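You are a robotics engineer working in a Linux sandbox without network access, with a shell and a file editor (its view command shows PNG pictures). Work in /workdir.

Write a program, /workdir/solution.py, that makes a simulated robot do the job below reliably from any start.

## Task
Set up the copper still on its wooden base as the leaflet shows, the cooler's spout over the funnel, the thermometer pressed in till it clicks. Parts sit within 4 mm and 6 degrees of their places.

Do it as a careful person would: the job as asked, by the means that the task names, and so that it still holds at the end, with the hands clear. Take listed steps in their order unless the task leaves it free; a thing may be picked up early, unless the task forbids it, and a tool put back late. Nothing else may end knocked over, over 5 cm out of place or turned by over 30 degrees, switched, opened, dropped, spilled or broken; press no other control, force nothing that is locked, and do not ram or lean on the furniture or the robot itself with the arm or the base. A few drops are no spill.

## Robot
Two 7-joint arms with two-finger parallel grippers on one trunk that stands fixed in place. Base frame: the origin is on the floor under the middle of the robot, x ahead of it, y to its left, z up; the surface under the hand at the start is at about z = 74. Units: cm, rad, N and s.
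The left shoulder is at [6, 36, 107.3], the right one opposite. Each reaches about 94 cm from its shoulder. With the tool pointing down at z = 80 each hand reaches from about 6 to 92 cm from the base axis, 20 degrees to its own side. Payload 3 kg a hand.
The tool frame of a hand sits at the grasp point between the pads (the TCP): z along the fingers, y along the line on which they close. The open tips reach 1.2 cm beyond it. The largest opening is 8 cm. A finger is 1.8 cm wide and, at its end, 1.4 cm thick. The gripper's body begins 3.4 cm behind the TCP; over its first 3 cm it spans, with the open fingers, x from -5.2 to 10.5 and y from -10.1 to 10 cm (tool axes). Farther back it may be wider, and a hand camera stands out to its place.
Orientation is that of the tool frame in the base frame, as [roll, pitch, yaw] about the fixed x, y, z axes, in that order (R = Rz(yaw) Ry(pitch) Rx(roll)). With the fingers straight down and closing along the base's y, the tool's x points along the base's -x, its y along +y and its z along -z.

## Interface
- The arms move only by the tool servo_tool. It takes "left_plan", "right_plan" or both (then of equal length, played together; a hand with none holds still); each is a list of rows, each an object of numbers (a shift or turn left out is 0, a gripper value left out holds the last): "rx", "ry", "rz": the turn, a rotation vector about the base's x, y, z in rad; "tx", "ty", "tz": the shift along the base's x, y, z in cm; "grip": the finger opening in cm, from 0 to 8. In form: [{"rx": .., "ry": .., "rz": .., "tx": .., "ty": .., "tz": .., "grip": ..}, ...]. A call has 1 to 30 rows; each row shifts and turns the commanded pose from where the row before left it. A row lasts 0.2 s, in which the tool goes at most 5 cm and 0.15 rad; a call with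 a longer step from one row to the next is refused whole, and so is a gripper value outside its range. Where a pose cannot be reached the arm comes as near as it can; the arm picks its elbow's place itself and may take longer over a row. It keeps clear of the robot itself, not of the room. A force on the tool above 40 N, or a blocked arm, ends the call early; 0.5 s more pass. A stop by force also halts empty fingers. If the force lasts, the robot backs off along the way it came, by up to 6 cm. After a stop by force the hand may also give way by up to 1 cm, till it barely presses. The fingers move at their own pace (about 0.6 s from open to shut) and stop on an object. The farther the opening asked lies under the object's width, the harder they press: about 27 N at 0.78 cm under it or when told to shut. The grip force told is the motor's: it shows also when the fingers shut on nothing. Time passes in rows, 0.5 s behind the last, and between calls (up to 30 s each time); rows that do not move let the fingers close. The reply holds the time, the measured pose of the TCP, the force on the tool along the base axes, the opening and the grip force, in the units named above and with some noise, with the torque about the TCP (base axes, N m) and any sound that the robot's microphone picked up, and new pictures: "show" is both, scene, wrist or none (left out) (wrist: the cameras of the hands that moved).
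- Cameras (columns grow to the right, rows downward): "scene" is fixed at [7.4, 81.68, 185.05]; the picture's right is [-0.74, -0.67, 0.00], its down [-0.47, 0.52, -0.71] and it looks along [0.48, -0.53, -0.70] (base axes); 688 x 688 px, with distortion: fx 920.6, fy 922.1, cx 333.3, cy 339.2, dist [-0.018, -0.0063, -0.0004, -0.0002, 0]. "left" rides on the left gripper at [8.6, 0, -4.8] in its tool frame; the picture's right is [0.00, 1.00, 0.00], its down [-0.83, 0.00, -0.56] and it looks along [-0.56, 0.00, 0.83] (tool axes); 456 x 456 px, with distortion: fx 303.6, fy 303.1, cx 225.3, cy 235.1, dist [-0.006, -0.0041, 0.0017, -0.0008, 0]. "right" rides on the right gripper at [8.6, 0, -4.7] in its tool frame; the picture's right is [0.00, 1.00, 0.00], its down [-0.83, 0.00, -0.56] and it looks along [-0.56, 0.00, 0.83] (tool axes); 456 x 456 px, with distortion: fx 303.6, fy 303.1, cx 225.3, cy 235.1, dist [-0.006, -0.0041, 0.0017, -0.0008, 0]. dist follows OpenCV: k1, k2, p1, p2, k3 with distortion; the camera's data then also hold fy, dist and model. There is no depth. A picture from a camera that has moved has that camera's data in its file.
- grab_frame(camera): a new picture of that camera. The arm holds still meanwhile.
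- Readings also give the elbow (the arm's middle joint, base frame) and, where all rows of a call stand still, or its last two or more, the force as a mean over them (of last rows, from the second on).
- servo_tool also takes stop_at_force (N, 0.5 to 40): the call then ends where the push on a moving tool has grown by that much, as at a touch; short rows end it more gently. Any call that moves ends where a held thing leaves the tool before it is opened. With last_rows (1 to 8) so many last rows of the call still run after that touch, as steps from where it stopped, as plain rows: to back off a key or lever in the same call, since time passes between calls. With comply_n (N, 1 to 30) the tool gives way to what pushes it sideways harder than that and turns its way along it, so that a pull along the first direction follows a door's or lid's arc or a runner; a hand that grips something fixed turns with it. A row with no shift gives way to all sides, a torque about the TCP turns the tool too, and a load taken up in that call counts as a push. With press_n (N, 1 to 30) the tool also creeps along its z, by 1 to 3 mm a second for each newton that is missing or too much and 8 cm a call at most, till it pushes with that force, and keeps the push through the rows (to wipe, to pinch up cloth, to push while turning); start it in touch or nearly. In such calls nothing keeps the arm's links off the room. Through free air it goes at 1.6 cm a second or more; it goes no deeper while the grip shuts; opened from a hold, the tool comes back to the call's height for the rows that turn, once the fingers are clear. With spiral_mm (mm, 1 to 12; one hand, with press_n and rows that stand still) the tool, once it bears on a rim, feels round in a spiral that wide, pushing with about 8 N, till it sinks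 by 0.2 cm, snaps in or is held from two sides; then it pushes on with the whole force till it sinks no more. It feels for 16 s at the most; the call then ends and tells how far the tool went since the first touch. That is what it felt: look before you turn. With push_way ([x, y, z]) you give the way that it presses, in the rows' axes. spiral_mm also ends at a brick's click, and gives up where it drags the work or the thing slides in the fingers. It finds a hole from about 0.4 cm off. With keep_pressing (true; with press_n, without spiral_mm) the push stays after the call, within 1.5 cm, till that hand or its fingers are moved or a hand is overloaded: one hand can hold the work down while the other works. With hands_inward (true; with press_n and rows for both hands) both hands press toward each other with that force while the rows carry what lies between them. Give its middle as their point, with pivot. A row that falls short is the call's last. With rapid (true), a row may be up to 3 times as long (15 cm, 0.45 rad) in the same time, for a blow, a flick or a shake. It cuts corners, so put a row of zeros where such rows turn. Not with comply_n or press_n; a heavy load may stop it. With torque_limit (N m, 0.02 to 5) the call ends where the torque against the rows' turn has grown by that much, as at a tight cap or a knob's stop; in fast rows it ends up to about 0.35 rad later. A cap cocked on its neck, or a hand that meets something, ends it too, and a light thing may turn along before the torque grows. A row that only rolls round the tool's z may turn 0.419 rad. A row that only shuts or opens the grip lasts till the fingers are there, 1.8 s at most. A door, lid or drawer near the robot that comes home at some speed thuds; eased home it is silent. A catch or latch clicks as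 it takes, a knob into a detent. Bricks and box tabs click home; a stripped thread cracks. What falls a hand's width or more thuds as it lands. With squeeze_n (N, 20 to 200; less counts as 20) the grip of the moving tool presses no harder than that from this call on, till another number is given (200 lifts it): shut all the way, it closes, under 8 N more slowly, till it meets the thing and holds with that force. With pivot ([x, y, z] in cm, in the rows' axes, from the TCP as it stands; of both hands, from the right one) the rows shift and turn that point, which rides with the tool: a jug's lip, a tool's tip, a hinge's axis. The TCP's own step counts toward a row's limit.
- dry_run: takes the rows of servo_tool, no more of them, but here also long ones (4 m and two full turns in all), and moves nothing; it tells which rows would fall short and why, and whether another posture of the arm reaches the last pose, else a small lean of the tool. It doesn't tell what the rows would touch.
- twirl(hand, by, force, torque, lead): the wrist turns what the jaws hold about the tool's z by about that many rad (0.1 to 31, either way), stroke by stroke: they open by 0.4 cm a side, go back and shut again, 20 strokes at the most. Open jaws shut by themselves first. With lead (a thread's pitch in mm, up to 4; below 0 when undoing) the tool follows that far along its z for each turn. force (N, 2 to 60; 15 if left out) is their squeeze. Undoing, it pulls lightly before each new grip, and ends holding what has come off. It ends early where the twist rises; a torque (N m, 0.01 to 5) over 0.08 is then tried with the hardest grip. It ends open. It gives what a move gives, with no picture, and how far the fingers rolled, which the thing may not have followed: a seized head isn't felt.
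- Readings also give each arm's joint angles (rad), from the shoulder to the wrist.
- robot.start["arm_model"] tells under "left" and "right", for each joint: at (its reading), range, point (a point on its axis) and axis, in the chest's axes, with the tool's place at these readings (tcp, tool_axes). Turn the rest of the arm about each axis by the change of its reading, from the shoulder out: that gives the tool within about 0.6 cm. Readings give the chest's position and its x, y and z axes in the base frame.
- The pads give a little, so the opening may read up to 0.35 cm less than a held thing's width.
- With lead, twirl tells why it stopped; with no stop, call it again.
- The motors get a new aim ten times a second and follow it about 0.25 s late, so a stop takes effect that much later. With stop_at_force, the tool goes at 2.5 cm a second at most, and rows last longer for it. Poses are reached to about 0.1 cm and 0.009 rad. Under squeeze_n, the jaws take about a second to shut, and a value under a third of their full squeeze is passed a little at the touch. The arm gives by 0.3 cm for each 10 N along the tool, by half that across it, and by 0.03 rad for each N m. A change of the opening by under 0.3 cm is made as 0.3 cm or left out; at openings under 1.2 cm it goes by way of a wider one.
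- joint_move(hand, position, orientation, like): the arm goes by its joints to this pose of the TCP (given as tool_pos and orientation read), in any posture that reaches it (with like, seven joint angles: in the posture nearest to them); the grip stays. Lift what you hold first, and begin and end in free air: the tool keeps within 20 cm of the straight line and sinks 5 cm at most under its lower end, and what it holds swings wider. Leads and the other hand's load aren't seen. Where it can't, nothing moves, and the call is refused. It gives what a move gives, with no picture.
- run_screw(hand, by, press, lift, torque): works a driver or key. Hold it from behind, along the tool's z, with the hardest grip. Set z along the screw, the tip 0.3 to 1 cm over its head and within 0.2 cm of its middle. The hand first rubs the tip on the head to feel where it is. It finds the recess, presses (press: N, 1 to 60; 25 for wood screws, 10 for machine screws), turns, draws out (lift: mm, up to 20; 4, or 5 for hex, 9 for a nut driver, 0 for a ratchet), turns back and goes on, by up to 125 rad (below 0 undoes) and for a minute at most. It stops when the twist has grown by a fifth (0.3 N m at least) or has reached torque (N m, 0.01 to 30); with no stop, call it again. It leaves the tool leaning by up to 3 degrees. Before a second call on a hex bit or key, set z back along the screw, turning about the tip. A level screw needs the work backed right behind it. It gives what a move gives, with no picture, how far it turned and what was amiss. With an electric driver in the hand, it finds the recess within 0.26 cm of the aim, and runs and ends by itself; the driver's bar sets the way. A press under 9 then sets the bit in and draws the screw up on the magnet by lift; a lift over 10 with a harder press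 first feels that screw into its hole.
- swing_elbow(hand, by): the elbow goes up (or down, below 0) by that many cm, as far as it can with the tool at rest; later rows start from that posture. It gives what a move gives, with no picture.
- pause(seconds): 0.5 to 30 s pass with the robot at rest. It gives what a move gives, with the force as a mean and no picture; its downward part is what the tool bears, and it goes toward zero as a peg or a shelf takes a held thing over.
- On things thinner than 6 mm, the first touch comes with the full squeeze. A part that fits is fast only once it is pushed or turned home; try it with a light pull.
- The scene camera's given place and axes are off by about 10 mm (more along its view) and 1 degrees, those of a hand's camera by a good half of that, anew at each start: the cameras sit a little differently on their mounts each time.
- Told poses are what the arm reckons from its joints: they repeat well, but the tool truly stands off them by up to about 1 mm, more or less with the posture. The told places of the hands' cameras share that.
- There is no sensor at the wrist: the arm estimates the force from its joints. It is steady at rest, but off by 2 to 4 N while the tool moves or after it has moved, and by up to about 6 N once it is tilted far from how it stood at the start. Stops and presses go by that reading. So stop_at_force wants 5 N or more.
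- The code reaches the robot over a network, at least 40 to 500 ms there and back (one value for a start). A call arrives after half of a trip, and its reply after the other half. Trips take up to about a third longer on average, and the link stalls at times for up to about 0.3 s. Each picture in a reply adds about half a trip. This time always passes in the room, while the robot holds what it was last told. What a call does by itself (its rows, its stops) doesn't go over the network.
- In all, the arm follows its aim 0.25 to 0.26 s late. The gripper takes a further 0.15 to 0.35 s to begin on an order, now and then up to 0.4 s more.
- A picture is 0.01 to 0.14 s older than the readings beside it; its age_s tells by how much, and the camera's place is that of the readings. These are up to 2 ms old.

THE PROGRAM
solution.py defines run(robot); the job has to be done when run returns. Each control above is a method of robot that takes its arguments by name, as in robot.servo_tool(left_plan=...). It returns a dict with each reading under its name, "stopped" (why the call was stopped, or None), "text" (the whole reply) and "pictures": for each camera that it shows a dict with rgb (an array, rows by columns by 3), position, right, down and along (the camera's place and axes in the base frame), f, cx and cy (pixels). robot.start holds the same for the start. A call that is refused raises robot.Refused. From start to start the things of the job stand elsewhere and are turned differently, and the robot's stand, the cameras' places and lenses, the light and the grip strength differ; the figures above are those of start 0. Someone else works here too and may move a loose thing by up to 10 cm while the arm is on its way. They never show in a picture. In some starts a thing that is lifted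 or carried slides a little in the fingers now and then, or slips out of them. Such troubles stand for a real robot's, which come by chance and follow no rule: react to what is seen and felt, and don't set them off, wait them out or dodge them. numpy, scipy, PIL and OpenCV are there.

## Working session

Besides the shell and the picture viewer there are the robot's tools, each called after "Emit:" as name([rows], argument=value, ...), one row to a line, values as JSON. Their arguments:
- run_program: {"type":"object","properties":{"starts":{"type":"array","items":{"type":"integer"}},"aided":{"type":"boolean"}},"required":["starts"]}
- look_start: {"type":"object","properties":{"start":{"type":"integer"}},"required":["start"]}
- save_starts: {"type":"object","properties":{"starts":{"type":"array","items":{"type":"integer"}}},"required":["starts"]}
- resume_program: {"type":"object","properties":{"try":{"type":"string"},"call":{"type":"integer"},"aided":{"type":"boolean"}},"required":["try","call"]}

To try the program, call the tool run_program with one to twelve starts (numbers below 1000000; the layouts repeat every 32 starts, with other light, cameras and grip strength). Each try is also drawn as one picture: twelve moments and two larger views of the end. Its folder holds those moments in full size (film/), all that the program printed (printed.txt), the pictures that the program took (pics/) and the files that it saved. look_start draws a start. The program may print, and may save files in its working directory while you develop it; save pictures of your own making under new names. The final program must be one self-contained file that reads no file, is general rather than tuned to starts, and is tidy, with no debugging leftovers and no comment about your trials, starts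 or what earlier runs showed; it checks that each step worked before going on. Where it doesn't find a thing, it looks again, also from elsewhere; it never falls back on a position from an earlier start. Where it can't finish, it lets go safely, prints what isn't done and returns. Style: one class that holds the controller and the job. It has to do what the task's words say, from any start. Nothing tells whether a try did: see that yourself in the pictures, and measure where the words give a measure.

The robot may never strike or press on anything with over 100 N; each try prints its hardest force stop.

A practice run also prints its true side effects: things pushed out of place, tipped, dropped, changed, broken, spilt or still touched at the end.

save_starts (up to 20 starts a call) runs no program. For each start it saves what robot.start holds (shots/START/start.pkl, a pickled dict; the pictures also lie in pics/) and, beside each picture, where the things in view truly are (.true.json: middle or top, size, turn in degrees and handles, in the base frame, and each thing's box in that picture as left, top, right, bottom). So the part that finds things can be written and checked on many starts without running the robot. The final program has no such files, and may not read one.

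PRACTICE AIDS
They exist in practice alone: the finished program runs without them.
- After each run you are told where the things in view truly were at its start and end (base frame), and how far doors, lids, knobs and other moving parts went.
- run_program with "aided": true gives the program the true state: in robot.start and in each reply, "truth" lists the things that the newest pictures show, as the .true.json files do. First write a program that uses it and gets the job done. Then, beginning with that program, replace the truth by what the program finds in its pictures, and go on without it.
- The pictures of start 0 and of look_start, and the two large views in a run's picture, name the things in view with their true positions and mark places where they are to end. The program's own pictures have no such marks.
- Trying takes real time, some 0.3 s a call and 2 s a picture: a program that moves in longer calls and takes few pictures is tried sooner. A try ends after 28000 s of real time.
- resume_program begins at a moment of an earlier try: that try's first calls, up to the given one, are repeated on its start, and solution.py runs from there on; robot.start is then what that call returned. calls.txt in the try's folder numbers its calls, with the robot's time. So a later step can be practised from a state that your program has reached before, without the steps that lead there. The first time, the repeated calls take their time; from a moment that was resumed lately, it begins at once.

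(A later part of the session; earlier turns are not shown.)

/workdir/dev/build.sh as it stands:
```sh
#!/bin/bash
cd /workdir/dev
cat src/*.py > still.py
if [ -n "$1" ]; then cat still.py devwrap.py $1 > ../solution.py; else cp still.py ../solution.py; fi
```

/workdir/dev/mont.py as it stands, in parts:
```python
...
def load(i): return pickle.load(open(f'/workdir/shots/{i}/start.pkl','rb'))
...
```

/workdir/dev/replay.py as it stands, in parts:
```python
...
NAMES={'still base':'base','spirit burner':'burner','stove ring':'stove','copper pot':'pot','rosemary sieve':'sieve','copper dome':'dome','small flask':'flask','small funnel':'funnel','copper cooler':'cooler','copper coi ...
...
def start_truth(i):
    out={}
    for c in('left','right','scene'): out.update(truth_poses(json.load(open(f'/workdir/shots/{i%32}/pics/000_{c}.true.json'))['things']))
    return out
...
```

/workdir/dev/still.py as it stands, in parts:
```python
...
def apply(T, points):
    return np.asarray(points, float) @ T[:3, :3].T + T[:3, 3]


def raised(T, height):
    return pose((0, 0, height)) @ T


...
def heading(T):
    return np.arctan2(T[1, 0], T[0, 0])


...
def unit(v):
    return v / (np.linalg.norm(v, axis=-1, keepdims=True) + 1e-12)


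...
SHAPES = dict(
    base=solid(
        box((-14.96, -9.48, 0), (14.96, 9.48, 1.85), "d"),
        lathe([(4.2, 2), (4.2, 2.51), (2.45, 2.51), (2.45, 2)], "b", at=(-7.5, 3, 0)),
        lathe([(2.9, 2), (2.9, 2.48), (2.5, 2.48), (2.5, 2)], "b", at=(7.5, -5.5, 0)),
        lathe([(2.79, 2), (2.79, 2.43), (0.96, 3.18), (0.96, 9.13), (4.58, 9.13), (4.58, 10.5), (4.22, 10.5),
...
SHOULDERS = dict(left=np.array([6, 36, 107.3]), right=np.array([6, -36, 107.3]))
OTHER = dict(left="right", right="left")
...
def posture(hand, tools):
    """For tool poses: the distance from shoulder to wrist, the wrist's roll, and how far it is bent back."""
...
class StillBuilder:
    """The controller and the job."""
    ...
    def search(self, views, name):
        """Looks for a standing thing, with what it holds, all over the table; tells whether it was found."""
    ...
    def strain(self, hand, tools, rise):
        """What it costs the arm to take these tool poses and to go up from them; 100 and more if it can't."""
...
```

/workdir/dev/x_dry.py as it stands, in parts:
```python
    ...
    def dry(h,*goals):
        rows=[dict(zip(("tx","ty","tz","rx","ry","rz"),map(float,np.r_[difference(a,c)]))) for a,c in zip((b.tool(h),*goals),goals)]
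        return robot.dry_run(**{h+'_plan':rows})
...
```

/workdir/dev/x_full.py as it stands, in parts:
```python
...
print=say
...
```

```bash
cd /workdir/dev && cat src/50_survey.py src/60_work.py src/90_run.py
```

```text
    # ------------------------------------------------------------ getting to know the table

    def bearing(self, hand, point):
        way = np.asarray(point)[:2] - SHOULDERS[hand][:2]
        return np.arctan2(way[1], way[0])

    def overview(self, hand, x, y, yaw=0.0):
        self.travel(hand, self.viewpoint(hand, np.array([x, y, self.table]), 42, yaw, 0), grip=8)
        return self.look(hand)

    def calibrate(self, hand, first):
        """Finds how the camera sits on its hand from several views of the base; returns those views."""
        views, seen, base = [first], [], self.at["base"]
        middle = apply(base, (0, 1, 3))
        for yaw, tilt in ((-0.6, 0.0), (0.1, 0.45), (0.75, 0.05), (0.0, -0.3)):
            yaw = self.bearing(hand, middle) + yaw * np.sign(SHOULDERS[hand][1])
            self.travel(hand, self.viewpoint(hand, middle, 30, yaw, tilt))
            views.append(self.look(hand))
        for view in views:
            self.at["base"], span = base, np.arange(-3, 3.1, 0.3)
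            self.scan([view], ["base"], base, span, span, np.arange(-1.8, 1.9, 0.6), 0, 0, (-0.03, 0, 0.03))
            self.fit([view], {"base": (base, (1, 1, 1, 0.02, 0.02, 0.05))}, reaches=(5, 3, 2))
            if self.evidence([view], "base").edges > 0.45:
                points = self.trace(view, "base", spacing=40).points
                seen.append((view, points, project(view, apply(self.from_camera(view) @ self.at["base"], points))))

        def unpack(x):
            return pose(x[:3], x[3:6]), pose((*x[6:8], 0)) @ base @ spin(x[8])

        def errors(x):
            mount, T = unpack(x)
            return np.concatenate([(project(view, apply(inverse(view.told @ mount) @ T, points)) - pixels).ravel()
                                   for view, points, pixels in seen] + [x[:3], 50 * x[3:6]])

        self.at["base"] = base
        if len(seen) < 4:
            return []
        self.mount[hand], self.at["base"] = unpack(least_squares(errors, np.zeros(9), loss="soft_l1").x)
        views = [view for view, _, _ in seen]
        self.fit(views, {"base": self.standing("base")}, reaches=(3, 2, 1.5, 1.5), mount=0.3)
        return views if min(self.evidence([view], "base").edges for view in views) > 0.4 else []

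    def survey(self):
        """Calibrates both cameras and finds everything."""
        close, wide = {}, []
        for hand in OTHER:
            self.park(hand)
        for hand, y in (("right", -14), ("left", 22)):
            for shift in (0, 8, -8, 16):
                first = self.overview(hand, 74, y - shift * np.sign(y))
                known = "base" in self.at and not shift
                close[hand] = (known or self.search([first], "base")) and self.calibrate(hand, first)
                if close[hand]:
                    break
            else:
                raise GiveUp("the base isn't in sight")
            wide += [first, self.overview(hand, 76, y + 14 * np.sign(y))]
            close[hand].append(wide[-1])
            self.park(hand)
        for name in LOOSE:
            self.search(wide, name)
        for hand, views in close.items():
            self.fit(views, {name: self.standing(name, 0.2) for name in self.at}, reaches=(2, 1.5), mount=0.2)
        for name in LOOSE:
            if name not in self.at:
                self.hunt(name)
        far = max(apply(self.at[name], SHAPES[name].spots)[:, 0].max() for name in ("base", "cooler", "coil"))
        y, z = np.mgrid[-45:8:1.0, 0:28:1.0].reshape(2, -1)
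        self.leaflet = np.c_[far + 2 + 0.4 * z, self.at["base"][1, 3] + y, self.table + z]

    def hunt(self, name, hand=None):
        """Looks for a thing from ever new places, beginning with the hand's side of the table."""
        for hand in [hand, OTHER[hand]] if hand else OTHER:
            self.park(OTHER[hand])
            side, views = np.sign(SHOULDERS[hand][1]), []
            for x, y, yaw in ((72, 28, 0), (72, 8, -0.3), (76, 38, 0.4), (82, 20, -0.6), (62, 22, 0.5)):
                views.append(self.overview(hand, x, y * side, yaw * side))
                if len(views) > 1 and self.search(views[-3:], name):
                    return
        raise GiveUp(f"the {name} isn't in sight")

    # ------------------------------------------------------------ choosing a grip

    def seat(self, name):
        """Where a part is to sit, judged by what it rests on."""
        part = STEPS[name]
        if name == "pipe":
            start, end = apply(self.at["dome"], (0, 0, 8.6)), apply(self.at["coil"], (0, 0, 11.2))
            way = end - start
            return pose((start + end) / 2 - [0, 0, 3.2], (0, 0, np.arctan2(way[1], way[0])))
        return pose(apply(self.at[part.on], part.seat), (0, 0, heading(self.at["base"])))

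    def strain(self, hand, tools, rise):
        """What it costs the arm to take these tool poses and to go up from them; 100 and more if it can't."""
        cost = 0
        for height in (0, rise):
            stretch, roll, bend = posture(hand, raised(tools, height))
            cost = cost + (np.maximum(stretch - 66, 0) / 5) ** 2 + 0.4 * roll ** 2 + 20 * np.maximum(bend - 0.2, 0) ** 2
            cost = cost + 100 * ((stretch > FULL_STRETCH - 0.4) | (np.abs(roll + 0.5) > 2.2) | (bend > 0.5))
        return cost / 2

    def crowding(self, name, T, tools):
        """What it costs to come so near other things with the fingers open round a part that stands at T."""
        fingers, others = finger_balls(min(STEPS[name].width + GAPE, 8)), self.obstacles(but=[name])
        own = cKDTree(apply(T, SHAPES[name].spots))
        cost = 0
        for poses, balls, obstacles, margin in (
                (tools, HAND_BALLS, own, 1.0), (tools, HAND_BALLS, others, 2.0), (tools, fingers, others, 1.0),
                (backed(tools, 3.5), np.r_[HAND_BALLS, fingers], others, 2.0)):
            gap = self.clearance(poses, balls, obstacles)
            cost = cost + 3 * np.maximum(margin - gap, 0) ** 2 + 100 * (gap < 0.1 * margin)
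        return cost

    def plan(self, name):
        """The hand, its pose in the part's frame, and the part's turn on its seat that suit both ends best."""
        part, plans = STEPS[name], []
        grips, awkward = grips_for(name)
        count = grips.shape[1]
        ends = self.at[name], self.seat(name)
        tools = [T @ grips.reshape(-1, 4, 4) for T in ends]
        crowded = [self.crowding(name, T, poses) for T, poses in zip(ends, tools)]
        shifts = np.arange(0, count, count // part.folds if part.folds else 1)
        onward = (np.arange(count)[:, None] + shifts) % count
        for hand in OTHER:
            take, leave = ((self.strain(hand, poses, rise) + near).reshape(-1, count)
                           for poses, near, rise in zip(tools, crowded, (5, part.depth + 2)))
            cost = (awkward[:, None] + take)[..., None] + leave[:, onward] + 1.5 * (hand != part.hand)
            kind, turn, shift = np.unravel_index(cost.argmin(), cost.shape)
            plans.append(Record(hand=hand, cost=cost.min(), grip=grips[kind, turn],
                                turn=2 * np.pi * shifts[shift] / count))
        best = min(plans, key=lambda plan: plan.cost)
        if best.cost > 50:
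            raise GiveUp(f"there is no way to grip the {name}")
        return best

    # ------------------------------------------------------------ keeping track of the part in the hand

    def learn(self, view, name, T):
        """The edges along a part's fitted outline as the view shows them, as points of the frame T."""
        line = self.trace(view, name, spacing=3)
        offset, merit = match(view, line, 2)
        points = apply(self.from_camera(view) @ self.at[name], line.points)
        points[:, :2] += offset[:, None] * line.normals * points[:, 2:] / view.focal
        points = apply(inverse(self.from_camera(view) @ T), points)
        return Record(points=points[merit > 0.25], normals=line.normals[merit > 0.25])

    def agreement(self, view):
        """The share of the held part's edges that are just where they are expected."""
        line = self.trace(view, self.held.name)
        if len(line.points) < 15:
            return 0.0
        offset, merit = match(view, line, 1.5)
        return np.mean(np.exp(-(offset / 0.6) ** 2) * (merit > 0.12))

    def holding(self):
        return abs(self.opening(self.held.hand) - STEPS[self.held.name].width) < 0.25

    def track(self, shoved=False):
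        """Follows the held part if it has slid between the pads, or has been shoved by them as they closed."""
        held, name = self.held, self.held.name
        view = self.look(held.hand)
        if not self.holding():
            raise Slipped
        start = self.at[name] = held.home if shoved else view.tool @ held.grip
        frame = view.tool @ pose(turn=(0, np.arctan2(-view.tool[2, 0], -view.tool[2, 2]), 0))
        sink = np.arange(-0.4, 1.8, 0.04)
        guesses = (0, (0, 0, 0, 0, 0, 0)), (0.02, (0, 0, sink, 0, (-0.03, 0, 0.03), 0)), (
            0.12, (np.arange(-0.9, 0.91, 0.06), 0, sink[::2], 0, np.arange(-0.32, 0.33, 0.04), 0))
        freedom = 0.03, 0.03, 0.05, 0.005, 0.01, 0.015
        if shoved:
            guesses, freedom = [(0, (0, np.arange(-0.6, 0.61, 0.03), 0, 0, 0, 0))], (0.03, 0.1, 0.01, 0.004, 0.004, 0.02)
        trials = [(self.agreement(view) + 0.05, start)]
        for handicap, grid in guesses:
            if max(score for score, _ in trials) < 0.7 - 3 * handicap or shoved:
                self.at[name] = start
                self.scan([view], [name], frame, *grid)
                self.fit([view], {name: (frame, freedom)}, reaches=(4, 3, 2, 1.5, 1))
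                trials.append((self.agreement(view) - handicap, self.at[name]))
        self.at[name] = max(trials, key=lambda trial: trial[0])[1]
        held.grip = inverse(view.tool) @ self.at[name]
        return view

    # ------------------------------------------------------------ taking a part and setting it down

    def confirm(self, view, name, span):
        """Fits a standing thing anew; tells whether the view bears it out."""
        self.snap_to([view], [name], span, pitch=0.15 if span > 0.5 else 0.05,
                     turn=0.06 * (name in ("pipe", "cooler", "base")))
        return self.evidence([view], name).edges > 0.4

    def pick(self, name, plan):
        """Takes the part up; tells whether it is in the hand."""
        part, hand, thought = STEPS[name], plan.hand, self.at[name]
        self.park(OTHER[hand])
        self.travel(hand, self.reachable(hand, backed(thought @ plan.grip @ pose((0, 0, -5)), 4)), grip=8)
        if not self.confirm(self.look(hand), name, span=2.4):
            self.at[name] = thought
            return False
        home = self.at[name]
        if np.linalg.norm(home[:3, 3] - thought[:3, 3]) > 0.8:
            return False
        there = (self.move(hand, backed(home @ plan.grip, 3.5), grip=min(part.width + GAPE, 8))
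                 and self.move(hand, home @ plan.grip, stride=1.0, stop_at_force=10))
        view = self.look(hand)
        if not (there and self.confirm(view, name, span=0.3)):
            self.at[name] = home
            self.withdraw(hand)
            return False
        self.held = Record(name=name, hand=hand, turn=plan.turn, home=home, grip=inverse(view.tool) @ home,
                           outline=self.learn(view, name, home))
        self.set_grip(hand, 0)
        self.track(shoved=True)
        self.move(hand, raised(self.tool(hand), 3), stride=1.0)
        return True

    def carry_to(self, T, height):
        """The tool pose that holds the part this high over the pose T."""
        return raised(T, height) @ inverse(self.held.grip)

    def aim(self, name):
        """Looks at the held part and at what it is to rest on; returns the pose that it is to take there."""
        view = self.track()
        supports = [each for each in SUPPORTS[name] if each != "base"]
        if supports:
            self.fit([view], {each: self.standing(each, 0.1) for each in supports})
        return self.seat(name) @ spin(self.held.turn)

    def lower(self, goal, enough):
        """Goes straight down, giving way to the side that the part is guided to, and feels round for the way in
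        where it bears on a rim. Tells whether it ends less than `enough` over the goal."""
        name, hand = self.held.name, self.held.hand
        for _ in range(5):
            before = self.at[name][:3, 3]
            self.move(hand, raised(self.tool(hand), goal[2, 3] - 0.4 - before[2]), stride=0.15, stop_at_force=8)
            self.track()
            if self.at[name][2, 3] - goal[2, 3] < enough:
                return True
            moved = self.at[name][:3, 3] - before
            if np.linalg.norm(moved[:2]) < 0.05 or moved[2] > -0.08:
                break
            self.move(hand, pose((*np.clip(moved[:2], -0.2, 0.2), 0)) @ self.tool(hand))
        self.servo(hand, [{}] * 3, press_n=7, spiral_mm=4, push_way=[0, 0, -1])
        self.track()
        return self.at[name][2, 3] - goal[2, 3] < enough

    def put(self, name):
        """Lowers the held part into its seat and lets go; tells whether it felt seated."""
        part, hand = STEPS[name], self.held.hand
        self.travel(hand, self.carry_to(self.seat(name) @ spin(self.held.turn), part.depth + 2))
        for _ in range(3):
            for gap in (1.0, 0.5):
                goal = self.aim(name)
                self.move(hand, self.carry_to(goal, part.depth + gap))
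            if name == "thermometer":
                seated = self.lower(goal, 1.7) and self.press_home(hand)
            else:
                seated = self.lower(goal, 0.25)
            if seated:
                self.release()
                return True
            self.move(hand, raised(self.tool(hand), goal[2, 3] + part.depth + 1.2 - self.at[name][2, 3]), stride=1.0)
        self.put_back()
        return False

    def put_back(self):
        """Sets the held part down where it was taken from."""
        hand, home = self.held.hand, self.held.home
        self.travel(hand, self.carry_to(home, 3))
        self.track()
        self.move(hand, self.carry_to(home, 2.8))
        self.lower(home, 0.25)
        self.release()

    def press_home(self, hand):
        """Pushes straight down, a little more each time, till the catch is heard; then eases off."""
        before, start, clicked, pushed = self.now[hand + "_force"][2], self.tool(hand), False, 0.0
        while not clicked and pushed < 4.5 and self.now[hand + "_force"][2] - before < 28:
            ran = self.servo(hand, [{"tz": -0.12}] * 2 + [{}])
            clicked, pushed = any(sound in self.now["text"] for sound in ("snap", "click")), pushed + 0.24
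            if not ran:
                break
        self.servo(hand, [{"tz": (pushed - start[2, 3] + self.tool(hand)[2, 3]) / 2}] * 2 + [{}])
        return clicked

    def release(self):
        hand, name = self.held.hand, self.held.name
        self.set_grip(hand, min(STEPS[name].width + GAPE, 8))
        self.held = None
        self.at[name] = pose(self.at[name][:3, 3], (0, 0, heading(self.at[name])))
        self.withdraw(hand)

    def withdraw(self, hand):
        clear = backed(self.tool(hand), 3.5)
        self.move(hand, self.reachable(hand, clear), self.reachable(hand, clear @ pose((0, 0, -5))), stride=2.0)
        self.set_grip(hand, 8)

    def sits(self, name, hand):
        """Whether the picture shows the part on its seat."""
        view = self.look(hand)
        self.at[name] = pose(self.seat(name)[:3, 3], (0, 0, heading(self.at[name])))
        self.done.append(name)
        if not self.confirm(view, name, span=0.2):
            self.done.remove(name)
        return name in self.done

    # ------------------------------------------------------------ the job

    def refresh(self, name):
        """Looks over the part's surroundings, and finds again whatever has been moved there."""
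        hand, (x, y) = STEPS[name].hand, self.at[name][:2, 3]
        self.park(OTHER[hand])
        view = self.overview(hand, np.clip(x, 68, 80), np.clip(y, -28, 34))
        for thing in LOOSE:
            if thing not in self.done:
                proof = self.evidence([view], thing)
                if proof.count > 40 and proof.edges < 0.35 and not self.search([view], thing):
                    self.hunt(thing, hand)

    def do_step(self, name):
        for _ in range(5):
            self.refresh(name)
            plan = self.plan(name)
            try:
                if not (self.pick(name, plan) and self.put(name)):
                    continue
            except Slipped:
                self.release()
            if self.sits(name, plan.hand):
                return
            self.hunt(name, plan.hand)
        raise GiveUp(f"the {name} doesn't go into its place")

    def run(self):
        try:
            self.survey()
            for name in STEPS:
                self.do_step(name)
        except GiveUp as reason:
            print(f"Not finished: {reason}. Not in place:", ", ".join(n for n in STEPS if n not in self.done))
        for hand in OTHER:
            self.park(hand)

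def run(robot):
    StillBuilder(robot).run()
```

```bash
cd /workdir/dev && cat devwrap.py x_full.py x_drop.py x_dry.py; ls; ls ../runs | tail -30
```

```text
import pickle as _pk, time as _tm
np.set_printoptions(suppress=True, precision=2, linewidth=200)
_NAMES={'still base':'base','spirit burner':'burner','stove ring':'stove','copper pot':'pot','rosemary sieve':'sieve','copper dome':'dome','small flask':'flask','small funnel':'funnel','copper cooler':'cooler','copper coil':'coil','swan neck pipe':'pipe','thermometer':'thermometer','pipe holder':'holder','drilled block':'block'}
class Spy:
    """records calls"""
    def __init__(s, robot): s._r=robot; s.start=robot.start; s.calls=[]; s.Refused=robot.Refused; s.truth=robot.start.get('truth')
    def __getattr__(s, name):
        f=getattr(s._r,name)
        def call(**kw):
            r=f(**kw); s.calls.append((name,kw,r)); s.truth=r.get('truth',s.truth)
            if r.get('stopped'): print('   [call %d] STOP'%len(s.calls),r['stopped'][:110].replace('the force on the tool changed by as much as was asked','touch').split(';')[0])
            extra=[k for k in r if not k.startswith(('left_','right_','chest','left joints','right joints')) and k not in('stopped','text','time_s','pictures','truth','taken','stops so far') and not k.startswith('stopped')]
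            if extra: print('   [call %d]'%len(s.calls),{k:r[k] for k in extra})
            return r
        return call
    def dump(s, **extra):
        st={k:v for k,v in s.start.items()}
        _pk.dump(dict(start=st,calls=s.calls,**extra),open('log.pkl','wb'))
def fmt(T): return '%s y%.1f l%.1f'%(T[:3,3]-[0,0,74],np.degrees(heading(T)),np.degrees(lean(T)))
import builtins
_log=open('dev.txt','w')
def say(*a): builtins.print(*a,file=_log,flush=True)
print=say
class Dev(StillBuilder):
    notes=[]; events=[]; lines={}
    def err(s,name):
        for t in s.robot.truth or []:
            if _NAMES.get(t['name'])==name and name in s.at:
                c=apply(s.at[name],(0,-2.35*(name=='cooler'),{'pipe':4.6}.get(name,SHAPES[name].faces[...,2].max()/2))); return 'TRUE d%s tilt%s'%(c-t['centre'],t['tilt'])
        return ''
    def look(s,hand):
        v=super().look(hand); v.call=len(s.robot.calls); s.note([v]); s.last=v; return v
    def note(s,views):
        for v in views: s.notes.append((v.call,dict(s.at),dict(s.mount),s.held and s.held.name)); s.lines[v.call]=s.held and (s.held.outline,s.held.grip)
    def plan(s,name):
        p=super().plan(name); print('==',name,p.hand,'cost %.1f'%p.cost,'call',len(s.robot.calls),'q',np.array(s.now[p.hand+'_joint angles'])[[0,2]])
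        if getattr(s,'prev',0)==name: s.events.append('again:'+name)
        s.prev=name; return p
    def search(s,views,name,*a,**k):
        r=super().search(views,name,*a,**k); s.note(views); print('  search',name,len(views),'%.2f'%s.score,fmt(s.at[name]) if r else 'NOT FOUND',s.err(name))
        if hasattr(s,'prev') or not r: s.events.append('search:%s:%d'%(name,r))
        return r
    def confirm(s,view,name,span):
        a=s.at[name]; r=super().confirm(view,name,span); e=s.evidence([view],name); s.note([view])
        print('  confirm',view.call,name,fmt(s.at[name]),'d',s.at[name][:3,3]-a[:3,3],'e%.2f c%.2f n%d'%(e.edges,e.colour,e.count),s.err(name),'' if r else 'NO')
        if not r: s.events.append('unconfirmed:'+name)
        return r
    def track(s,*a_,**k):
        n=s.held.name; a=s.held.home if k.get('shoved') else s.tool(s.held.hand)@s.held.grip
        try: view=super().track(*a_,**k)
        except Slipped:
            s.events.append('lost:'+n); print('  LOST',s.last.call,'w%.2f'%s.opening(s.held.hand),s.err(n)); raise
        s.note([view]); d=s.at[n][:3,3]-a[:3,3]
        print('  track',view.call,'w%.2f'%s.opening(s.held.hand),'a%.2f n%d'%(s.agreement(view),len(s.trace(view,n).points)),*(['d',d,np.degrees(difference(a,s.at[n])[1])] if abs(d).max()>1e-6 else []),s.err(n))
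        if np.linalg.norm(d)>.25: s.events.append('slid:'+n)
        return view
    def aim(s,name):
        r=super().aim(name); s.note([s.last]); print('    seat',*['%s e%.2f %s'%(m,s.evidence([s.last],m).edges,s.err(m)[5:-6]) for m in SUPPORTS[name]]); return r
    def lower(s,goal,enough):
        c=len(s.robot.calls); r=super().lower(goal,enough); n=s.held.name; print('  lowered',s.at[n][:3,3]-goal[:3,3])
        if any('spiral_mm' in x[1] for x in s.robot.calls[c:]): s.events.append('spiral:'+n)
        if not r: s.events.append('jam:'+n)
        return r
def run(robot):
    spy=Spy(robot); b=Dev(spy); t=_tm.process_time()
    try: b.run()
    finally:
        import resource; print('cpu',round(_tm.process_time()-t),'MB',resource.getrusage(0).ru_maxrss//1024)
        for h in OTHER: print(h,b.mount[h][:3,3],np.degrees(difference(np.eye(4),b.mount[h])[1]))
        spy.dump(mount=b.mount,at=b.at,notes=b.notes,lines=b.lines)
        builtins.print('done',len(b.done),' '.join(b.events),[ (i+1,c[2]['heard']) for i,c in enumerate(spy.calls) if 'heard' in c[2]])
_Dev=Dev
class Dev(_Dev):
    def vantage(s,hand,point,yaw):
        balls=np.r_[HAND_BALLS,finger_balls(8)]; ob=s.obstacles()
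        for d in np.arange(26,60,3):
            T=s.viewpoint(hand,point,d,yaw,0)
            if s.clearance(T[None],balls,ob)[0]>2.5: break
        s.travel(hand,T,grip=8); return s.look(hand)
    def run(s):
        s.survey(); seed=int(abs(s.at['base'][0,3]*1000)); rng=np.random.default_rng(seed); k=FIRST[seed%len(FIRST)]; s.drops=[]
        for name in list(STEPS)[:k]: s.do_step(name)
        seats={}
        for name in list(STEPS)[k:]:
            keep=dict(s.at); s.at.update(seats); seat=seats[name]=s.seat(name)
            try:
                for _ in range(3):
                    s.at=dict(keep); s.at.update({n:T for n,T in seats.items() if n!=name}); plan=s.plan(name); s.at=keep
                    if s.pick(name,plan): break
                    s.refresh(name); keep=s.at
                else: continue
                hand=plan.hand; a=s.tool(hand); b=s.carry_to(seat@spin(plan.turn),STEPS[name].depth+2); top=max(b[2,3],a[2,3]+5)
                u=rng.uniform(); f=max(0,(u-.4)/.6*.75); z=a[2,3]+(top-a[2,3])*min(u/.4,1)
                s.move(hand,raised(a,z-a[2,3]))
                g=pose([*(a[:2,3]+f*(b-a)[:2,3]),z],rng.normal(size=3)*.2)@pose(-a[:3,3])@a
                if f: s.travel(hand,g)
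                else: s.move(hand,g)
                s.servo(hand,[{'grip':min(STEPS[name].width+1.5,8),'tz':.5}]+[{'tz':1.5}]*4)
            except Slipped: pass
            except GiveUp as e: print('giveup',e); s.at=keep; continue
            hand=plan.hand; s.held=None; drop=s.at.pop(name); s.now.update(s.robot.pause(seconds=3)); calls=[]
            x,y=drop[:2,3]
            for dy in(-10,10): calls.append(s.overview(hand,np.clip(x,70,80),np.clip(y,-24,30)+dy).call)
            tr=[t for c in calls for t in s.robot.calls[c-1][2]['truth'] if _NAMES.get(t['name'])==name]
            if not tr: builtins.print(name,'gone',end='; '); continue
            c=np.array(tr[-1]['centre'])
            if c[2]>70:
                for yaw in(-.8,0,.8): calls.append(s.vantage(hand,c+rng.normal(size=3)*[1.5,1.5,0],s.bearing(hand,c)+yaw).call)
                s.at[name]=pose([*c[:2],c[2]-SHAPES[name].middle[2]])
            s.drops.append(dict(name=name,calls=calls,drop=drop,truth=tr[-1])); _pk.dump(s.drops,open('drops.pkl','wb'))
            builtins.print(name,'h%.0f d%.0f t%d z%.1f'%(drop[2,3]-74,np.linalg.norm(c[:2]-drop[:2,3]),tr[-1]['tilt'],c[2]-74),end='; ')
        s.events.clear()
FIRST=[0,0,3,6]
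def run(robot):
    b=StillBuilder(robot); P=builtins.print
    for h in OTHER: b.park(h)
    def dry(h,*goals):
        rows=[dict(zip(("tx","ty","tz","rx","ry","rz"),map(float,np.r_[difference(a,c)]))) for a,c in zip((b.tool(h),*goals),goals)]
        return robot.dry_run(**{h+'_plan':rows})
    for T in (tool_pose((70,30,85),0,.3),tool_pose((60,30,80),0,1.3)):
        r=dry('left',raised(T,10),T); P({k:v for k,v in r.items() if k!='text'}); P(r['text'])
    out=[]; rng=np.random.default_rng(0)
    for i in range(900):
        h=('left','right')[i%2]; p=np.array([rng.uniform(56,100),rng.uniform(-10,50)*(1-2*(i%2)),rng.choice([76,80,84,102])])
        T=pose(p,(0,0,rng.uniform(-np.pi,np.pi)))@pose(turn=(0,-rng.uniform(0,1.4),0)); T=T@spin(-np.arctan2(T[1,1],T[1,1]*0+T[0,1])*0)@DOWN
        T=T@spin(rng.uniform(-np.pi,np.pi))
        if posture(h,T)[0]>73: continue
        a=b.tool(h); via=[]
        if np.linalg.norm(difference(a,T)[1])>2:
            via=[pose((a[:3,3]+T[:3,3])/2+[0,0,4],(0,0,(posture(h,a)[1]-wrap(posture(h,T)[1]+.78)+.78)/2))@pose(-a[:3,3])@a]
        r=dry(h,*via,raised(T,6),T); out.append((h,T,len(via),r['text'],{k:v for k,v in r.items() if k!='text'}))
    _pk.dump((out,{h:b.now[h+'_joint angles'] for h in OTHER}),open('dry.pkl','wb')); P(len(out))
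a.txt
b.txt
ba.py
base.py
build.sh
cams.pkl
cols.pkl
colstat.py
devwrap.py
emit.py
fitall.py
gba.pkl
gba.py
geo.py
he.pkl
lib0.py
lsheet.py
m_left0.png
m_left1.png
m_right0.png
m_right1.png
m_scene0.png
m_scene1.png
mont.py
o.png
o1.png
o14.png
o15.png
o2.png
o25.png
o28.png
o3.png
o9.png
params.json
r1.py
r2.py
refine.py
replay.py
shapefit.py
shapes.tpl
shapes0.py
sheet.py
show.py
show2.py
src
src_013
still.py
t_calls.py
t_creep.py
t_drops.py
t_locate.py
t_plan.py
t_search.py
t_search2.py
t_single.py
t_slide.py
t_table.py
t_track.py
t_unwrap.py
x_drop.py
x_dry.py
x_full.py
x_meas.py
x_off.py
x_spiral.py
x_survey.py
zoom.py
011_start4
011_start5
011_start6
012_start0
012_start1
012_start10
012_start2
012_start5
012_start6
012_start7
012_start8
013_start0
013_start1
013_start10
013_start11
013_start12
013_start13
013_start16
013_start7
014_start13
015_start10
015_start13
015_start17
016_start18
016_start19
016_start20
016_start21
016_start22
016_start23
017_start0
```

```bash
cd /workdir/dev && cat replay.py show.py t_locate.py t_drops.py t_plan.py t_search2.py
```

```text
from still import *
import pickle,json,sys,time,glob
np.set_printoptions(suppress=True,precision=2,linewidth=200)
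NAMES={'still base':'base','spirit burner':'burner','stove ring':'stove','copper pot':'pot','rosemary sieve':'sieve','copper dome':'dome','small flask':'flask','small funnel':'funnel','copper cooler':'cooler','copper coil':'coil','swan neck pipe':'pipe','thermometer':'thermometer','pipe holder':'holder','drilled block':'block'}
def truth_poses(things):
    out={}
    for t in things:
        if t['name'] not in NAMES: continue
        n=NAMES[t['name']]; T=pose([*t['centre'][:2],t['foot_top_z'][0]],[0,0,np.radians(t['yaw'])])
        out[n]=T@pose([0,2.35,0]) if n=='cooler' else T
    return out
def start_truth(i):
    out={}
    for c in('left','right','scene'): out.update(truth_poses(json.load(open(f'/workdir/shots/{i%32}/pics/000_{c}.true.json'))['things']))
    return out
class Refused(Exception): pass
class Replay:
    Refused=Refused
        s.log=pickle.load(open(path+'/log.pkl','rb')); s.start=s.log['start']; s.k=0
    def __getattr__(s,name):
        def call(**kw):
            n,k,r=s.log['calls'][s.k]; assert n==name,(s.k,n,name); s.k+=1; return r
        return call
def views_of(path):
    """builder with logged mounts + all views"""
    R=Replay(path); b=StillBuilder(R); V=[]
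    for k,(n,kw,r) in enumerate(R.log['calls']):
        if n=='grab_frame':
            R.k=k; v=b.look(kw['camera']); v.call=k+1; V.append(v)
        else: b.now.update(r)
    if 'mount' in R.log: b.mount=dict(R.log['mount'])
    return b,V,R.log
def draw(b,v,names=None,scale=2,col=(0,255,0)):
    im=cv2.resize(v.rgb[...,::-1],None,fx=scale,fy=scale,interpolation=cv2.INTER_CUBIC)
    for n in (b.at if names is None else names):
        for p in b.trace(v,n,5).pixels: cv2.circle(im,tuple(np.int32(np.round((p+.5)*scale-.5))),1 if scale>1.5 else 0,col,-1)
    return im[::-1,::-1].copy()
def sheet(ims,cols,out='o.png'):
    ims=list(ims)
    while len(ims)%cols: ims.append(np.zeros_like(ims[0]))
    cv2.imwrite(out,np.vstack([np.hstack(ims[i:i+cols]) for i in range(0,len(ims),cols)]))
from replay import *
def noted(path):
    b,V,log=views_of(path); V={v.call:v for v in V}
    N={}
    for c,at,m,h in log['notes']: N[c]=(at,m,h)
    return b,V,N,log
if __name__=='__main__':
    b,V,N,log=noted(sys.argv[1]); cols=int(sys.argv[2]); ims=[]
    for item in eval(sys.argv[3]):
        if isinstance(item,int): item=(item,)
        c=item[0]; v=V[c]; b.at,b.mount=dict(N[c][0]),dict(N[c][1]); S=int(sys.argv[4]) if len(sys.argv)>4 else 456
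        names=None if len(sys.argv)<6 else []
        if len(item)>1:
            p=455-project(v,apply(b.from_camera(v)@b.at[item[1]],(0,0,item[2]))); r=item[3]
            k=4; im=draw(b,v,names,scale=k); im=cv2.getRectSubPix(im,(2*r*k,2*r*k),tuple((p+.5)*k))
        else: im=draw(b,v,names,scale=2)
        im=cv2.resize(im,(S,S),interpolation=cv2.INTER_AREA); cv2.putText(im,f"{c} {v.hand} {N[c][2] or ''}",(5,18),0,0.55,(0,255,255),1); ims.append(im)
    sheet(ims,cols)
from t_drops import *
only=sys.argv[2].split(',') if len(sys.argv)>2 and sys.argv[2] else None; ims=[]; tag=sys.argv[3] if len(sys.argv)>3 else 'o'
for run,b,V,N,log,d in cases(sorted(glob.glob('../runs/'+sys.argv[1]))):
    t=d['truth']; n=d['name']
    if only and n not in only: continue
    views=[V[c] for c in d['calls'][2:]]; b.at=dict(N[views[0].call][0]); b.done=[]; c=np.array(t['centre']); t0=time.time()
    ok=b.locate(views,n,np.array([c[0]+3,c[1]-2,74.05])); tr=sorted(b.trials,key=lambda x:-x[0])
    mid=lambda T:apply(T,(0,-2.35*(n=='cooler'),{'pipe':4.6}.get(n,SHAPES[n].faces[...,2].max()/2)))
    good=[np.linalg.norm(mid(x[1])-c)<.45 and abs(np.degrees(lean(x[1]))-t['tilt'])<7 for x in tr]
    f=lambda x:'%.2f(e%.2f c%.2f n%d)'%(x[0],x[2].edges,x[2].colour,x[2].count)
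    bad=[x for x,g in zip(tr,good) if not g]
    print(run[-2:],n,t['tilt'],'%.0fs'%(time.time()-t0),'OK' if ok and good[0] else 'FAIL','good',(f(tr[good.index(True)]),int(sum(good)),'%.2f'%np.linalg.norm(mid(tr[good.index(True)][1])-c)) if any(good) else None,'bad',(f(bad[0]),int(np.degrees(lean(bad[0][1]))),'%.1f'%np.linalg.norm(mid(bad[0][1])-c)) if bad else None,flush=True)
    if tr and not (ok and good[0]):
        b.at[n]=tr[0][1]
        for v in views:
            p=455-project(v,apply(b.from_camera(v),c)); r=130 if n=='pipe' else 80
            im=cv2.resize(cv2.getRectSubPix(draw(b,v,[n]),(4*r,4*r),tuple(2*p)),(230,230),interpolation=cv2.INTER_AREA); cv2.putText(im,f"{run[-2:]} {n}",(3,14),0,.5,(0,255,255),1); ims.append(im)
if ims: sheet(ims,6,tag+'.png')
from show import *
def cases(runs):
    for run in runs:
        D=[d for d in pickle.load(open(run+'/drops.pkl','rb')) if len(d['calls'])==5]; b,V,N,log=noted(run)
        for d in D:
            t=[t for t in log['calls'][d['calls'][-1]-1][2]['truth'] if NAMES.get(t['name'])==d['name']]
            if t: d['truth']=t[0]
            yield run,b,V,N,log,d
if __name__=='__main__':
    ims=[]
    for run,b,V,N,log,d in cases(sorted(glob.glob('../runs/016_*'))):
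        t=d['truth']
        if t['tilt']==0 and d['name'] not in('funnel','pot') : continue
        v=V[d['calls'][3]]; p=project(v,apply(b.from_camera(v),t['centre'])); r=130 if d['name']=='pipe' else 80
        im=cv2.resize(cv2.getRectSubPix(v.rgb[...,::-1].copy(),(2*r,2*r),tuple(p))[::-1,::-1],(230,230),interpolation=cv2.INTER_CUBIC); cv2.putText(im,f"{run[-2:]} {d['name']} {t['tilt']}",(3,14),0,.5,(0,255,255),1); ims.append(im)
    sheet(ims,6)
from replay import *
class B(StillBuilder):
    def __init__(s): s.at={}; s.leaflet=np.zeros((1,3)); s.table=74; s.done=[]
for i in eval(sys.argv[1]):
    b=B(); b.at=start_truth(i)
    if len(b.at)<14: print(i,'missing',set(SHAPES)-set(b.at)); continue
    far = max(apply(b.at[name], SHAPES[name].spots)[:, 0].max() for name in ("base", "cooler", "coil"))
    y, z = np.mgrid[-45:8:1.0, 0:28:1.0].reshape(2, -1)
    b.leaflet = np.c_[far + 2 + 0.4 * z, b.at["base"][1, 3] + y, 74 + z]
    out=[];t=time.time()
    for n in STEPS:
        try:
            p=b.plan(n); a=b.at[n]@p.grip; b.at[n]=b.seat(n)@spin(p.turn); c=b.at[n]@p.grip
            az=lambda T:np.degrees(np.arctan2(-T[0,1],T[1,1]))
            out.append(f"{n[:4]} {p.hand[0]} {p.cost:.1f} t{np.degrees(np.arccos(-a[2,2])):.0f} {az(a):.0f}>{az(c):.0f}")
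        except GiveUp as e: out.append(n+' FAIL'); b.at[n]=b.seat(n)
    print(i,f'{time.time()-t:.0f}s',' | '.join(out),flush=True)
from replay import *
for path in sys.argv[1:]:
    i=int(path.split('start')[1].strip('/')); b,V,log=views_of(path); AT=start_truth(i); b.at={}; b.table=74
    W=[v for v in V if abs(v.told[2,3]-74-42*.8268)<.6 and abs(v.tool[0,0]+1)<1e-3]
    out=[];t=time.time()
    for n in ['base','pot','cooler','stove','holder','block','dome','coil','burner','sieve','flask']:
        t1=time.time(); ok=b.search(W,n)
        e=np.linalg.norm(b.at[n][:3,3]-AT[n][:3,3]) if ok else -1
        r=[np.linalg.norm(c[:3,3]-AT[n][:3,3])<1.3 for c in b.cands]; r=r.index(True) if any(r) else -1
        out.append(f"{n} {b.score:.2f} r{r} {np.int32(np.array(b.cs)*100)}"+(f' ERR{e:.1f}' if not 0<=e<.3 else '')+(f' {time.time()-t1:.0f}s' if time.time()-t1>3 else ''))
    print(i,len(W),round(time.time()-t),', '.join(out),flush=True)
```

```bash
cd /workdir/dev && ./build.sh x_full.py && cat > t_dry.py <<'EOF'
from replay import *
out,q=pickle.load(open('../runs/017_start0/dry.pkl','rb'))
import collections,re
print(len(out))
c=collections.Counter(re.sub(r'[-\d.]+','#',o[3])[:330] for o in out)
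for k,v in c.most_common(8): print(v,repr(k))
EOF
python3 t_dry.py
```

```text
501
441 'every row is in reach'
24 'left hand would fall short: row #, # (row #: joint # at its end (# is at the shoulder); short by # cm and # rad; another posture of the arm reaches the last pose)'
12 'left hand would fall short: row #, # (row #: joint #, # at its end (# is at the shoulder); short by # cm and # rad; another posture of the arm reaches the last pose)'
4 'left hand would fall short: row #, # (row #: the arm is stretched; short by # cm and # rad; no clear posture reaches the last pose from here; it does with the tool turned by [#, #, #] rad about the base axes)'
4 'right hand would fall short: row #, # (row #: the arm is stretched; short by # cm and # rad; no clear posture reaches the last pose from here; it does with the tool turned by [#, #, #] rad about the base axes)'
2 'left hand would fall short: row #, # (row #: joint # at its end (# is at the shoulder); short by # cm and # rad; no clear posture reaches the last pose from here; it does with the tool turned by [#, #, #] rad about the base axes)'
2 'right hand would fall short: row #, # (row #: joint # at its end (# is at the shoulder); short by # cm and # rad; no clear posture reaches the last pose from here; it does with the tool turned by [#, #, #] rad about the base axes)'
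2 'left hand would fall short: row # (row #: the arm is stretched; short by # cm and # rad; no clear posture reaches the last pose from here; it does with the tool turned by [#, #, #] rad about the base axes)'
```

```bash
cd /workdir/dev && cat > t_dry.py <<'EOF'
from replay import *
out,q=pickle.load(open('../runs/017_start0/dry.pkl','rb'))
import collections,re
b=StillBuilder.__new__(StillBuilder)
rows=[]
for h,T,via,text,r in out:
    st,ro,be=posture(h,T); st2,ro2,be2=posture(h,raised(T,6))
    outward=unit((T[:3,3]-SHOULDERS[h])*[1,1,0]); side=np.cross([0,0,1],outward)
    z=T[:3,2]
    m=re.search(r'\(row \d: (joint [\d, ]+|the arm is stretched)',text)
    rows.append((h,m.group(1) if m else 'ok',via,st,st2,ro,be,be2,z@outward,z@side,z[2],b.strain(h,T,6)))
for r in sorted(rows,key=lambda r:(r[1],r[0])):
    if r[1]!='ok' and r[-1]<50: print(r[0],r[1],r[2],np.array(r[3:]))
ok=[r for r in rows if r[1]=='ok']
print(len(ok),sum(r[-1]<50 for r in ok), sum(r[-1]<50 for r in rows if r[1]!='ok'))
A=np.array([r[3:] for r in ok]); print(np.percentile(A,[0,5,50,95,100],axis=0))
print('bend>0.5 ok',sum(A[:,3]>.5),'roll ok',sum(abs(A[:,2]+.5)>2.2))
for r in sorted(rows,key=lambda r:(r[1],r[0])):
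    if r[1]!='ok' and r[-1]>=50: print(r[0][0],r[1][:10],r[2],np.array(r[3:9]))
EOF
python3 t_dry.py
```

```text
left joint 2, 7  1 [61.   59.11 -2.47 -1.12 -1.18  0.12  0.96 -0.24  2.43]
left joint 7  1 [70.55 69.89 -2.53 -1.02 -1.06  0.01 -0.02 -1.    3.27]
441 305 2
[[ 33.75  33.22  -3.14  -2.4   -2.36  -0.88  -0.98  -1.     0.  ]
 [ 42.66  42.3   -2.62  -1.78  -1.9   -0.55  -0.8   -1.     0.02]
 [ 59.21  58.66  -0.07  -0.65  -0.75   0.14  -0.01  -0.81   1.04]
 [ 71.14  70.52   2.35   0.62   0.55   0.81   0.74  -0.26 104.38]
 [ 72.11  72.14   3.08   1.12   1.05   0.97   0.97  -0.17 117.16]]
bend>0.5 ok 35 roll ok 89
r joint 2  1 [72.32 70.63  1.98 -0.06  0.04  0.73]
r joint 2, 5 0 [67.3  65.02  1.43  0.61  0.6   0.93]
l joint 2, 7 1 [72.33 71.38  3.09 -1.39 -1.35  0.14]
l joint 2, 7 1 [60.33 59.03  2.66 -0.89 -0.96 -0.06]
l joint 2, 7 1 [71.74 70.98  2.94 -0.93 -0.92  0.25]
l joint 2, 7 1 [71.64 70.24 -2.65 -0.08 -0.04  0.63]
l joint 2, 7 1 [71.06 70.33  2.75 -1.95 -1.99 -0.78]
l joint 2, 7 1 [64.33 63.05  2.51 -1.66 -1.71 -0.53]
l joint 2, 7 1 [60.94 62.38  2.8  -1.02 -1.14  0.1 ]
l joint 2, 7 1 [49.12 49.87  3.09 -0.03 -0.16  0.57]
l joint 2, 7 1 [56.84 58.55  2.94 -1.57 -1.7  -0.37]
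l joint 2, 7 1 [60.16 59.94  2.6  -0.96 -1.06 -0.21]
l joint 2, 7 1 [65.97 65.01  2.53 -1.73 -1.79 -0.73]
l joint 2, 7 1 [45.4  44.14  2.78 -0.14 -0.25  0.27]
r joint 2, 7 0 [72.76 71.3   1.95  0.17  0.24  0.94]
l joint 5  1 [66.97 64.65  2.39  0.66  0.65  0.94]
r joint 5  1 [53.91 50.92  2.04  1.13  1.08  0.95]
r joint 5  1 [58.9  55.87  1.47  1.01  0.98  0.94]
l joint 5, 7 0 [55.29 52.69 -0.67  0.99  0.94  0.92]
l joint 7  1 [72.57 74.02 -2.35 -1.49 -1.57  0.08]
l joint 7  1 [48.62 47.39  2.99 -0.19 -0.29  0.18]
l joint 7  1 [64.34 63.85  3.05 -0.66 -0.74  0.15]
l joint 7  1 [60.42 59.71  2.83 -0.76 -0.84 -0.08]
l joint 7  1 [53.81 53.85  3.09 -0.66 -0.78  0.  ]
l joint 7  1 [57.21 56.43  2.76 -0.63 -0.72 -0.03]
l joint 7  1 [69.77 69.47  2.86 -1.06 -1.14 -0.02]
l joint 7  1 [57.79 57.45  2.69 -0.72 -0.81 -0.04]
l joint 7  1 [64.78 66.58 -3.1  -1.47 -1.61 -0.25]
l joint 7  1 [60.18 59.8  -3.11 -0.73 -0.82 -0.  ]
l joint 7  1 [60.84 59.9   2.37 -0.52 -0.6   0.14]
l joint 7  1 [70.72 70.72 -2.74  0.13  0.06  0.73]
l joint 7  1 [49.26 48.12  3.05  0.07 -0.04  0.46]
l joint 7  1 [58.16 58.99  2.63 -0.97 -1.09  0.19]
l joint 7  1 [64.59 63.86  2.95 -0.22 -0.29  0.53]
l joint 7  1 [72.01 71.37  2.68 -1.21 -1.18 -0.  ]
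l joint 7  1 [63.33 62.39 -3.12 -0.24 -0.31  0.45]
l joint 7  1 [57.87 57.59 -3.05 -0.82 -0.92 -0.13]
l joint 7  1 [52.4  50.99  2.46 -0.06 -0.15  0.34]
l joint 7  1 [57.34 58.3   2.94 -0.27 -0.39  0.57]
l joint 7  1 [61.73 61.68  2.57 -0.72 -0.82  0.09]
l joint 7  1 [71.53 70.41  2.83 -2.1  -2.08 -0.69]
l joint 7  1 [67.85 67.73  2.5   0.35  0.28  0.9 ]
l joint 7  1 [63.51 65.21  2.63 -1.21 -1.35 -0.04]
r joint 7  1 [72.39 72.99  2.23 -2.48 -2.56 -0.49]
l the arm is 0 [72.75 71.99 -0.18 -1.31 -1.38  0.06]
l the arm is 0 [72.37 73.88  0.37 -1.57 -1.65  0.  ]
l the arm is 0 [72.74 74.38  0.53 -1.92 -2.   -0.32]
l the arm is 0 [70.85 72.5  -0.66 -1.63 -1.87 -0.19]
l the arm is 0 [72.87 72.17 -1.41 -0.59 -0.67  0.57]
l the arm is 0 [72.41 72.38  0.92 -1.37 -1.45 -0.02]
l the arm is 1 [72.35 73.5   2.19 -1.95 -2.03 -0.22]
l the arm is 0 [72.94 71.88  0.52 -1.99 -2.03 -0.47]
l the arm is 0 [72.49 70.89 -1.15 -0.29 -0.22  0.68]
r the arm is 1 [72.8  72.83 -2.36 -1.31 -1.39  0.01]
r the arm is 1 [72.94 72.76 -2.02 -1.51 -1.59 -0.22]
r the arm is 0 [72.98 74.16 -1.2  -1.41 -1.49  0.16]
r the arm is 1 [72.16 72.63 -2.62 -0.7  -0.77  0.56]
r the arm is 1 [72.43 73.31 -2.21 -1.63 -1.7   0.05]
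```

```bash
cd /workdir/dev && cat >> t_dry.py <<'EOF'
print('----')
for h in OTHER:
    print(h,np.sort([r[5] for r in ok if r[0]==h and abs(r[5])>1.7]))
S=pickle.load(open('../shots/0/start.pkl','rb'))
for h in OTHER:
    m=S['arm_model'][h]; print(h,[j['range'] for j in m['joints']] if 'joints' in m else m.keys(), q[h])
EOF
python3 t_dry.py | sed -n '/----/,$p'
```

```text
----
left [-3.08 -3.05 -2.72 -2.71 -2.62 -2.53 -2.45 -2.43 -2.4  -2.38 -2.36 -2.32 -2.31 -2.27 -2.26 -2.18 -2.15 -2.1  -2.07 -2.06 -2.05 -2.02 -1.97 -1.94 -1.91 -1.88 -1.86 -1.85 -1.83 -1.82 -1.77 -1.76 -1.75
 -1.72 -1.72 -1.72 -1.71 -1.7   1.73  1.76  1.77  1.81  1.82  1.86  1.86  1.86  1.87  1.91  1.93  1.96  1.97  1.98  2.01  2.01  2.04  2.04  2.08  2.13  2.17  2.22  2.27  2.29  2.35  2.56  3.08]
right [-3.14 -3.13 -3.1  -3.07 -3.06 -3.06 -3.04 -3.02 -3.02 -2.95 -2.93 -2.91 -2.84 -2.83 -2.78 -2.75 -2.73 -2.67 -2.62 -2.62 -2.61 -2.61 -2.6  -2.52 -2.37 -2.35 -2.34 -2.34 -2.25 -2.21 -2.17 -2.12 -2.11
 -2.08 -2.05 -2.05 -2.04 -2.03 -2.03 -2.   -1.99 -1.99 -1.96 -1.86 -1.86 -1.82 -1.79 -1.79 -1.78 -1.76  1.73  1.75  1.76  1.77  1.77  1.86  1.88  1.89  1.95  1.95  1.99  2.    2.03  2.06  2.09  2.13
  2.23  2.28  2.29  2.29  2.33  2.36  2.39  2.44  2.46  2.5   2.53  2.56  2.68  2.68  2.71  2.72  2.79  2.79  2.89  2.89  2.89  2.95  2.96  2.99  3.06]
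left dict_keys(['at', 'range', 'point', 'axis', 'slides', 'tcp', 'tool_axes']) [-0.003, -0.339, -0.133, 2.512, -0.054, 0.967, -0.099]
right dict_keys(['at', 'range', 'point', 'axis', 'slides', 'tcp', 'tool_axes']) [0.014, -0.339, -0.154, 2.513, -0.061, 0.963, -0.096]
```

```bash
cd /workdir/dev && cat > t_leaf.py <<'EOF'
from replay import *
S=pickle.load(open('../shots/0/start.pkl','rb'))
for h in OTHER: print(h,np.array(S['arm_model'][h]['range'])[[4,5,6]].tolist(),np.round(S['arm_model'][h]['axis'][6],2))
for i in range(0,32):
    at=start_truth(i); th={t['name']:t for c in('left','right','scene') for t in json.load(open(f'/workdir/shots/{i}/pics/000_{c}.true.json'))['things']}
    ex=[n for n in th if n not in NAMES]
    far=max(apply(at[n],SHAPES[n].spots)[:,0].max() for n in('base','cooler','coil') if n in at)
    allfar=max(apply(at[n],SHAPES[n].spots)[:,0].max() for n in at)
    if i<14: print(i,'far %.0f all %.0f'%(far,allfar),at['base'][:2,3],'%.0f'%np.degrees(heading(at['base'])),[(n,th[n]['centre'],th[n].get('size'),th[n]['yaw']) for n in ex])
EOF
python3 t_leaf.py
```

```text
left [[-2.86234, 2.86234], [-0.57596, 3.12414], [-3.64774, 2.07694]] [ 0. -0.  1.]
right [[-2.86234, 2.86234], [-0.57596, 3.12414], [-3.64774, 2.07694]] [-0.  0. -1.]
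0 far 89 all 98 [78.9  3.4] -88 []
1 far 90 all 90 [79.2  4.1] -83 []
2 far 87 all 101 [73.1  4. ] -91 []
3 far 88 all 99 [78.5  4.3] -90 []
4 far 89 all 94 [76.4  4.4] -104 [('leaflet', [103.4, -23.7, 87.3], [42.0, 19.3, 26.5], -96.0)]
5 far 92 all 97 [78.2  3.5] -84 []
6 far 93 all 94 [77.7  6. ] -89 []
7 far 93 all 93 [75.4  5.9] -97 []
8 far 89 all 94 [78.6  3.4] -89 []
9 far 90 all 90 [76.3  5.5] -97 []
10 far 89 all 95 [77.3  5.6] -93 []
11 far 90 all 93 [78.1  5.4] -78 []
12 far 89 all 96 [78.6  3. ] -88 []
13 far 93 all 93 [80.3  4.4] -78 []
```

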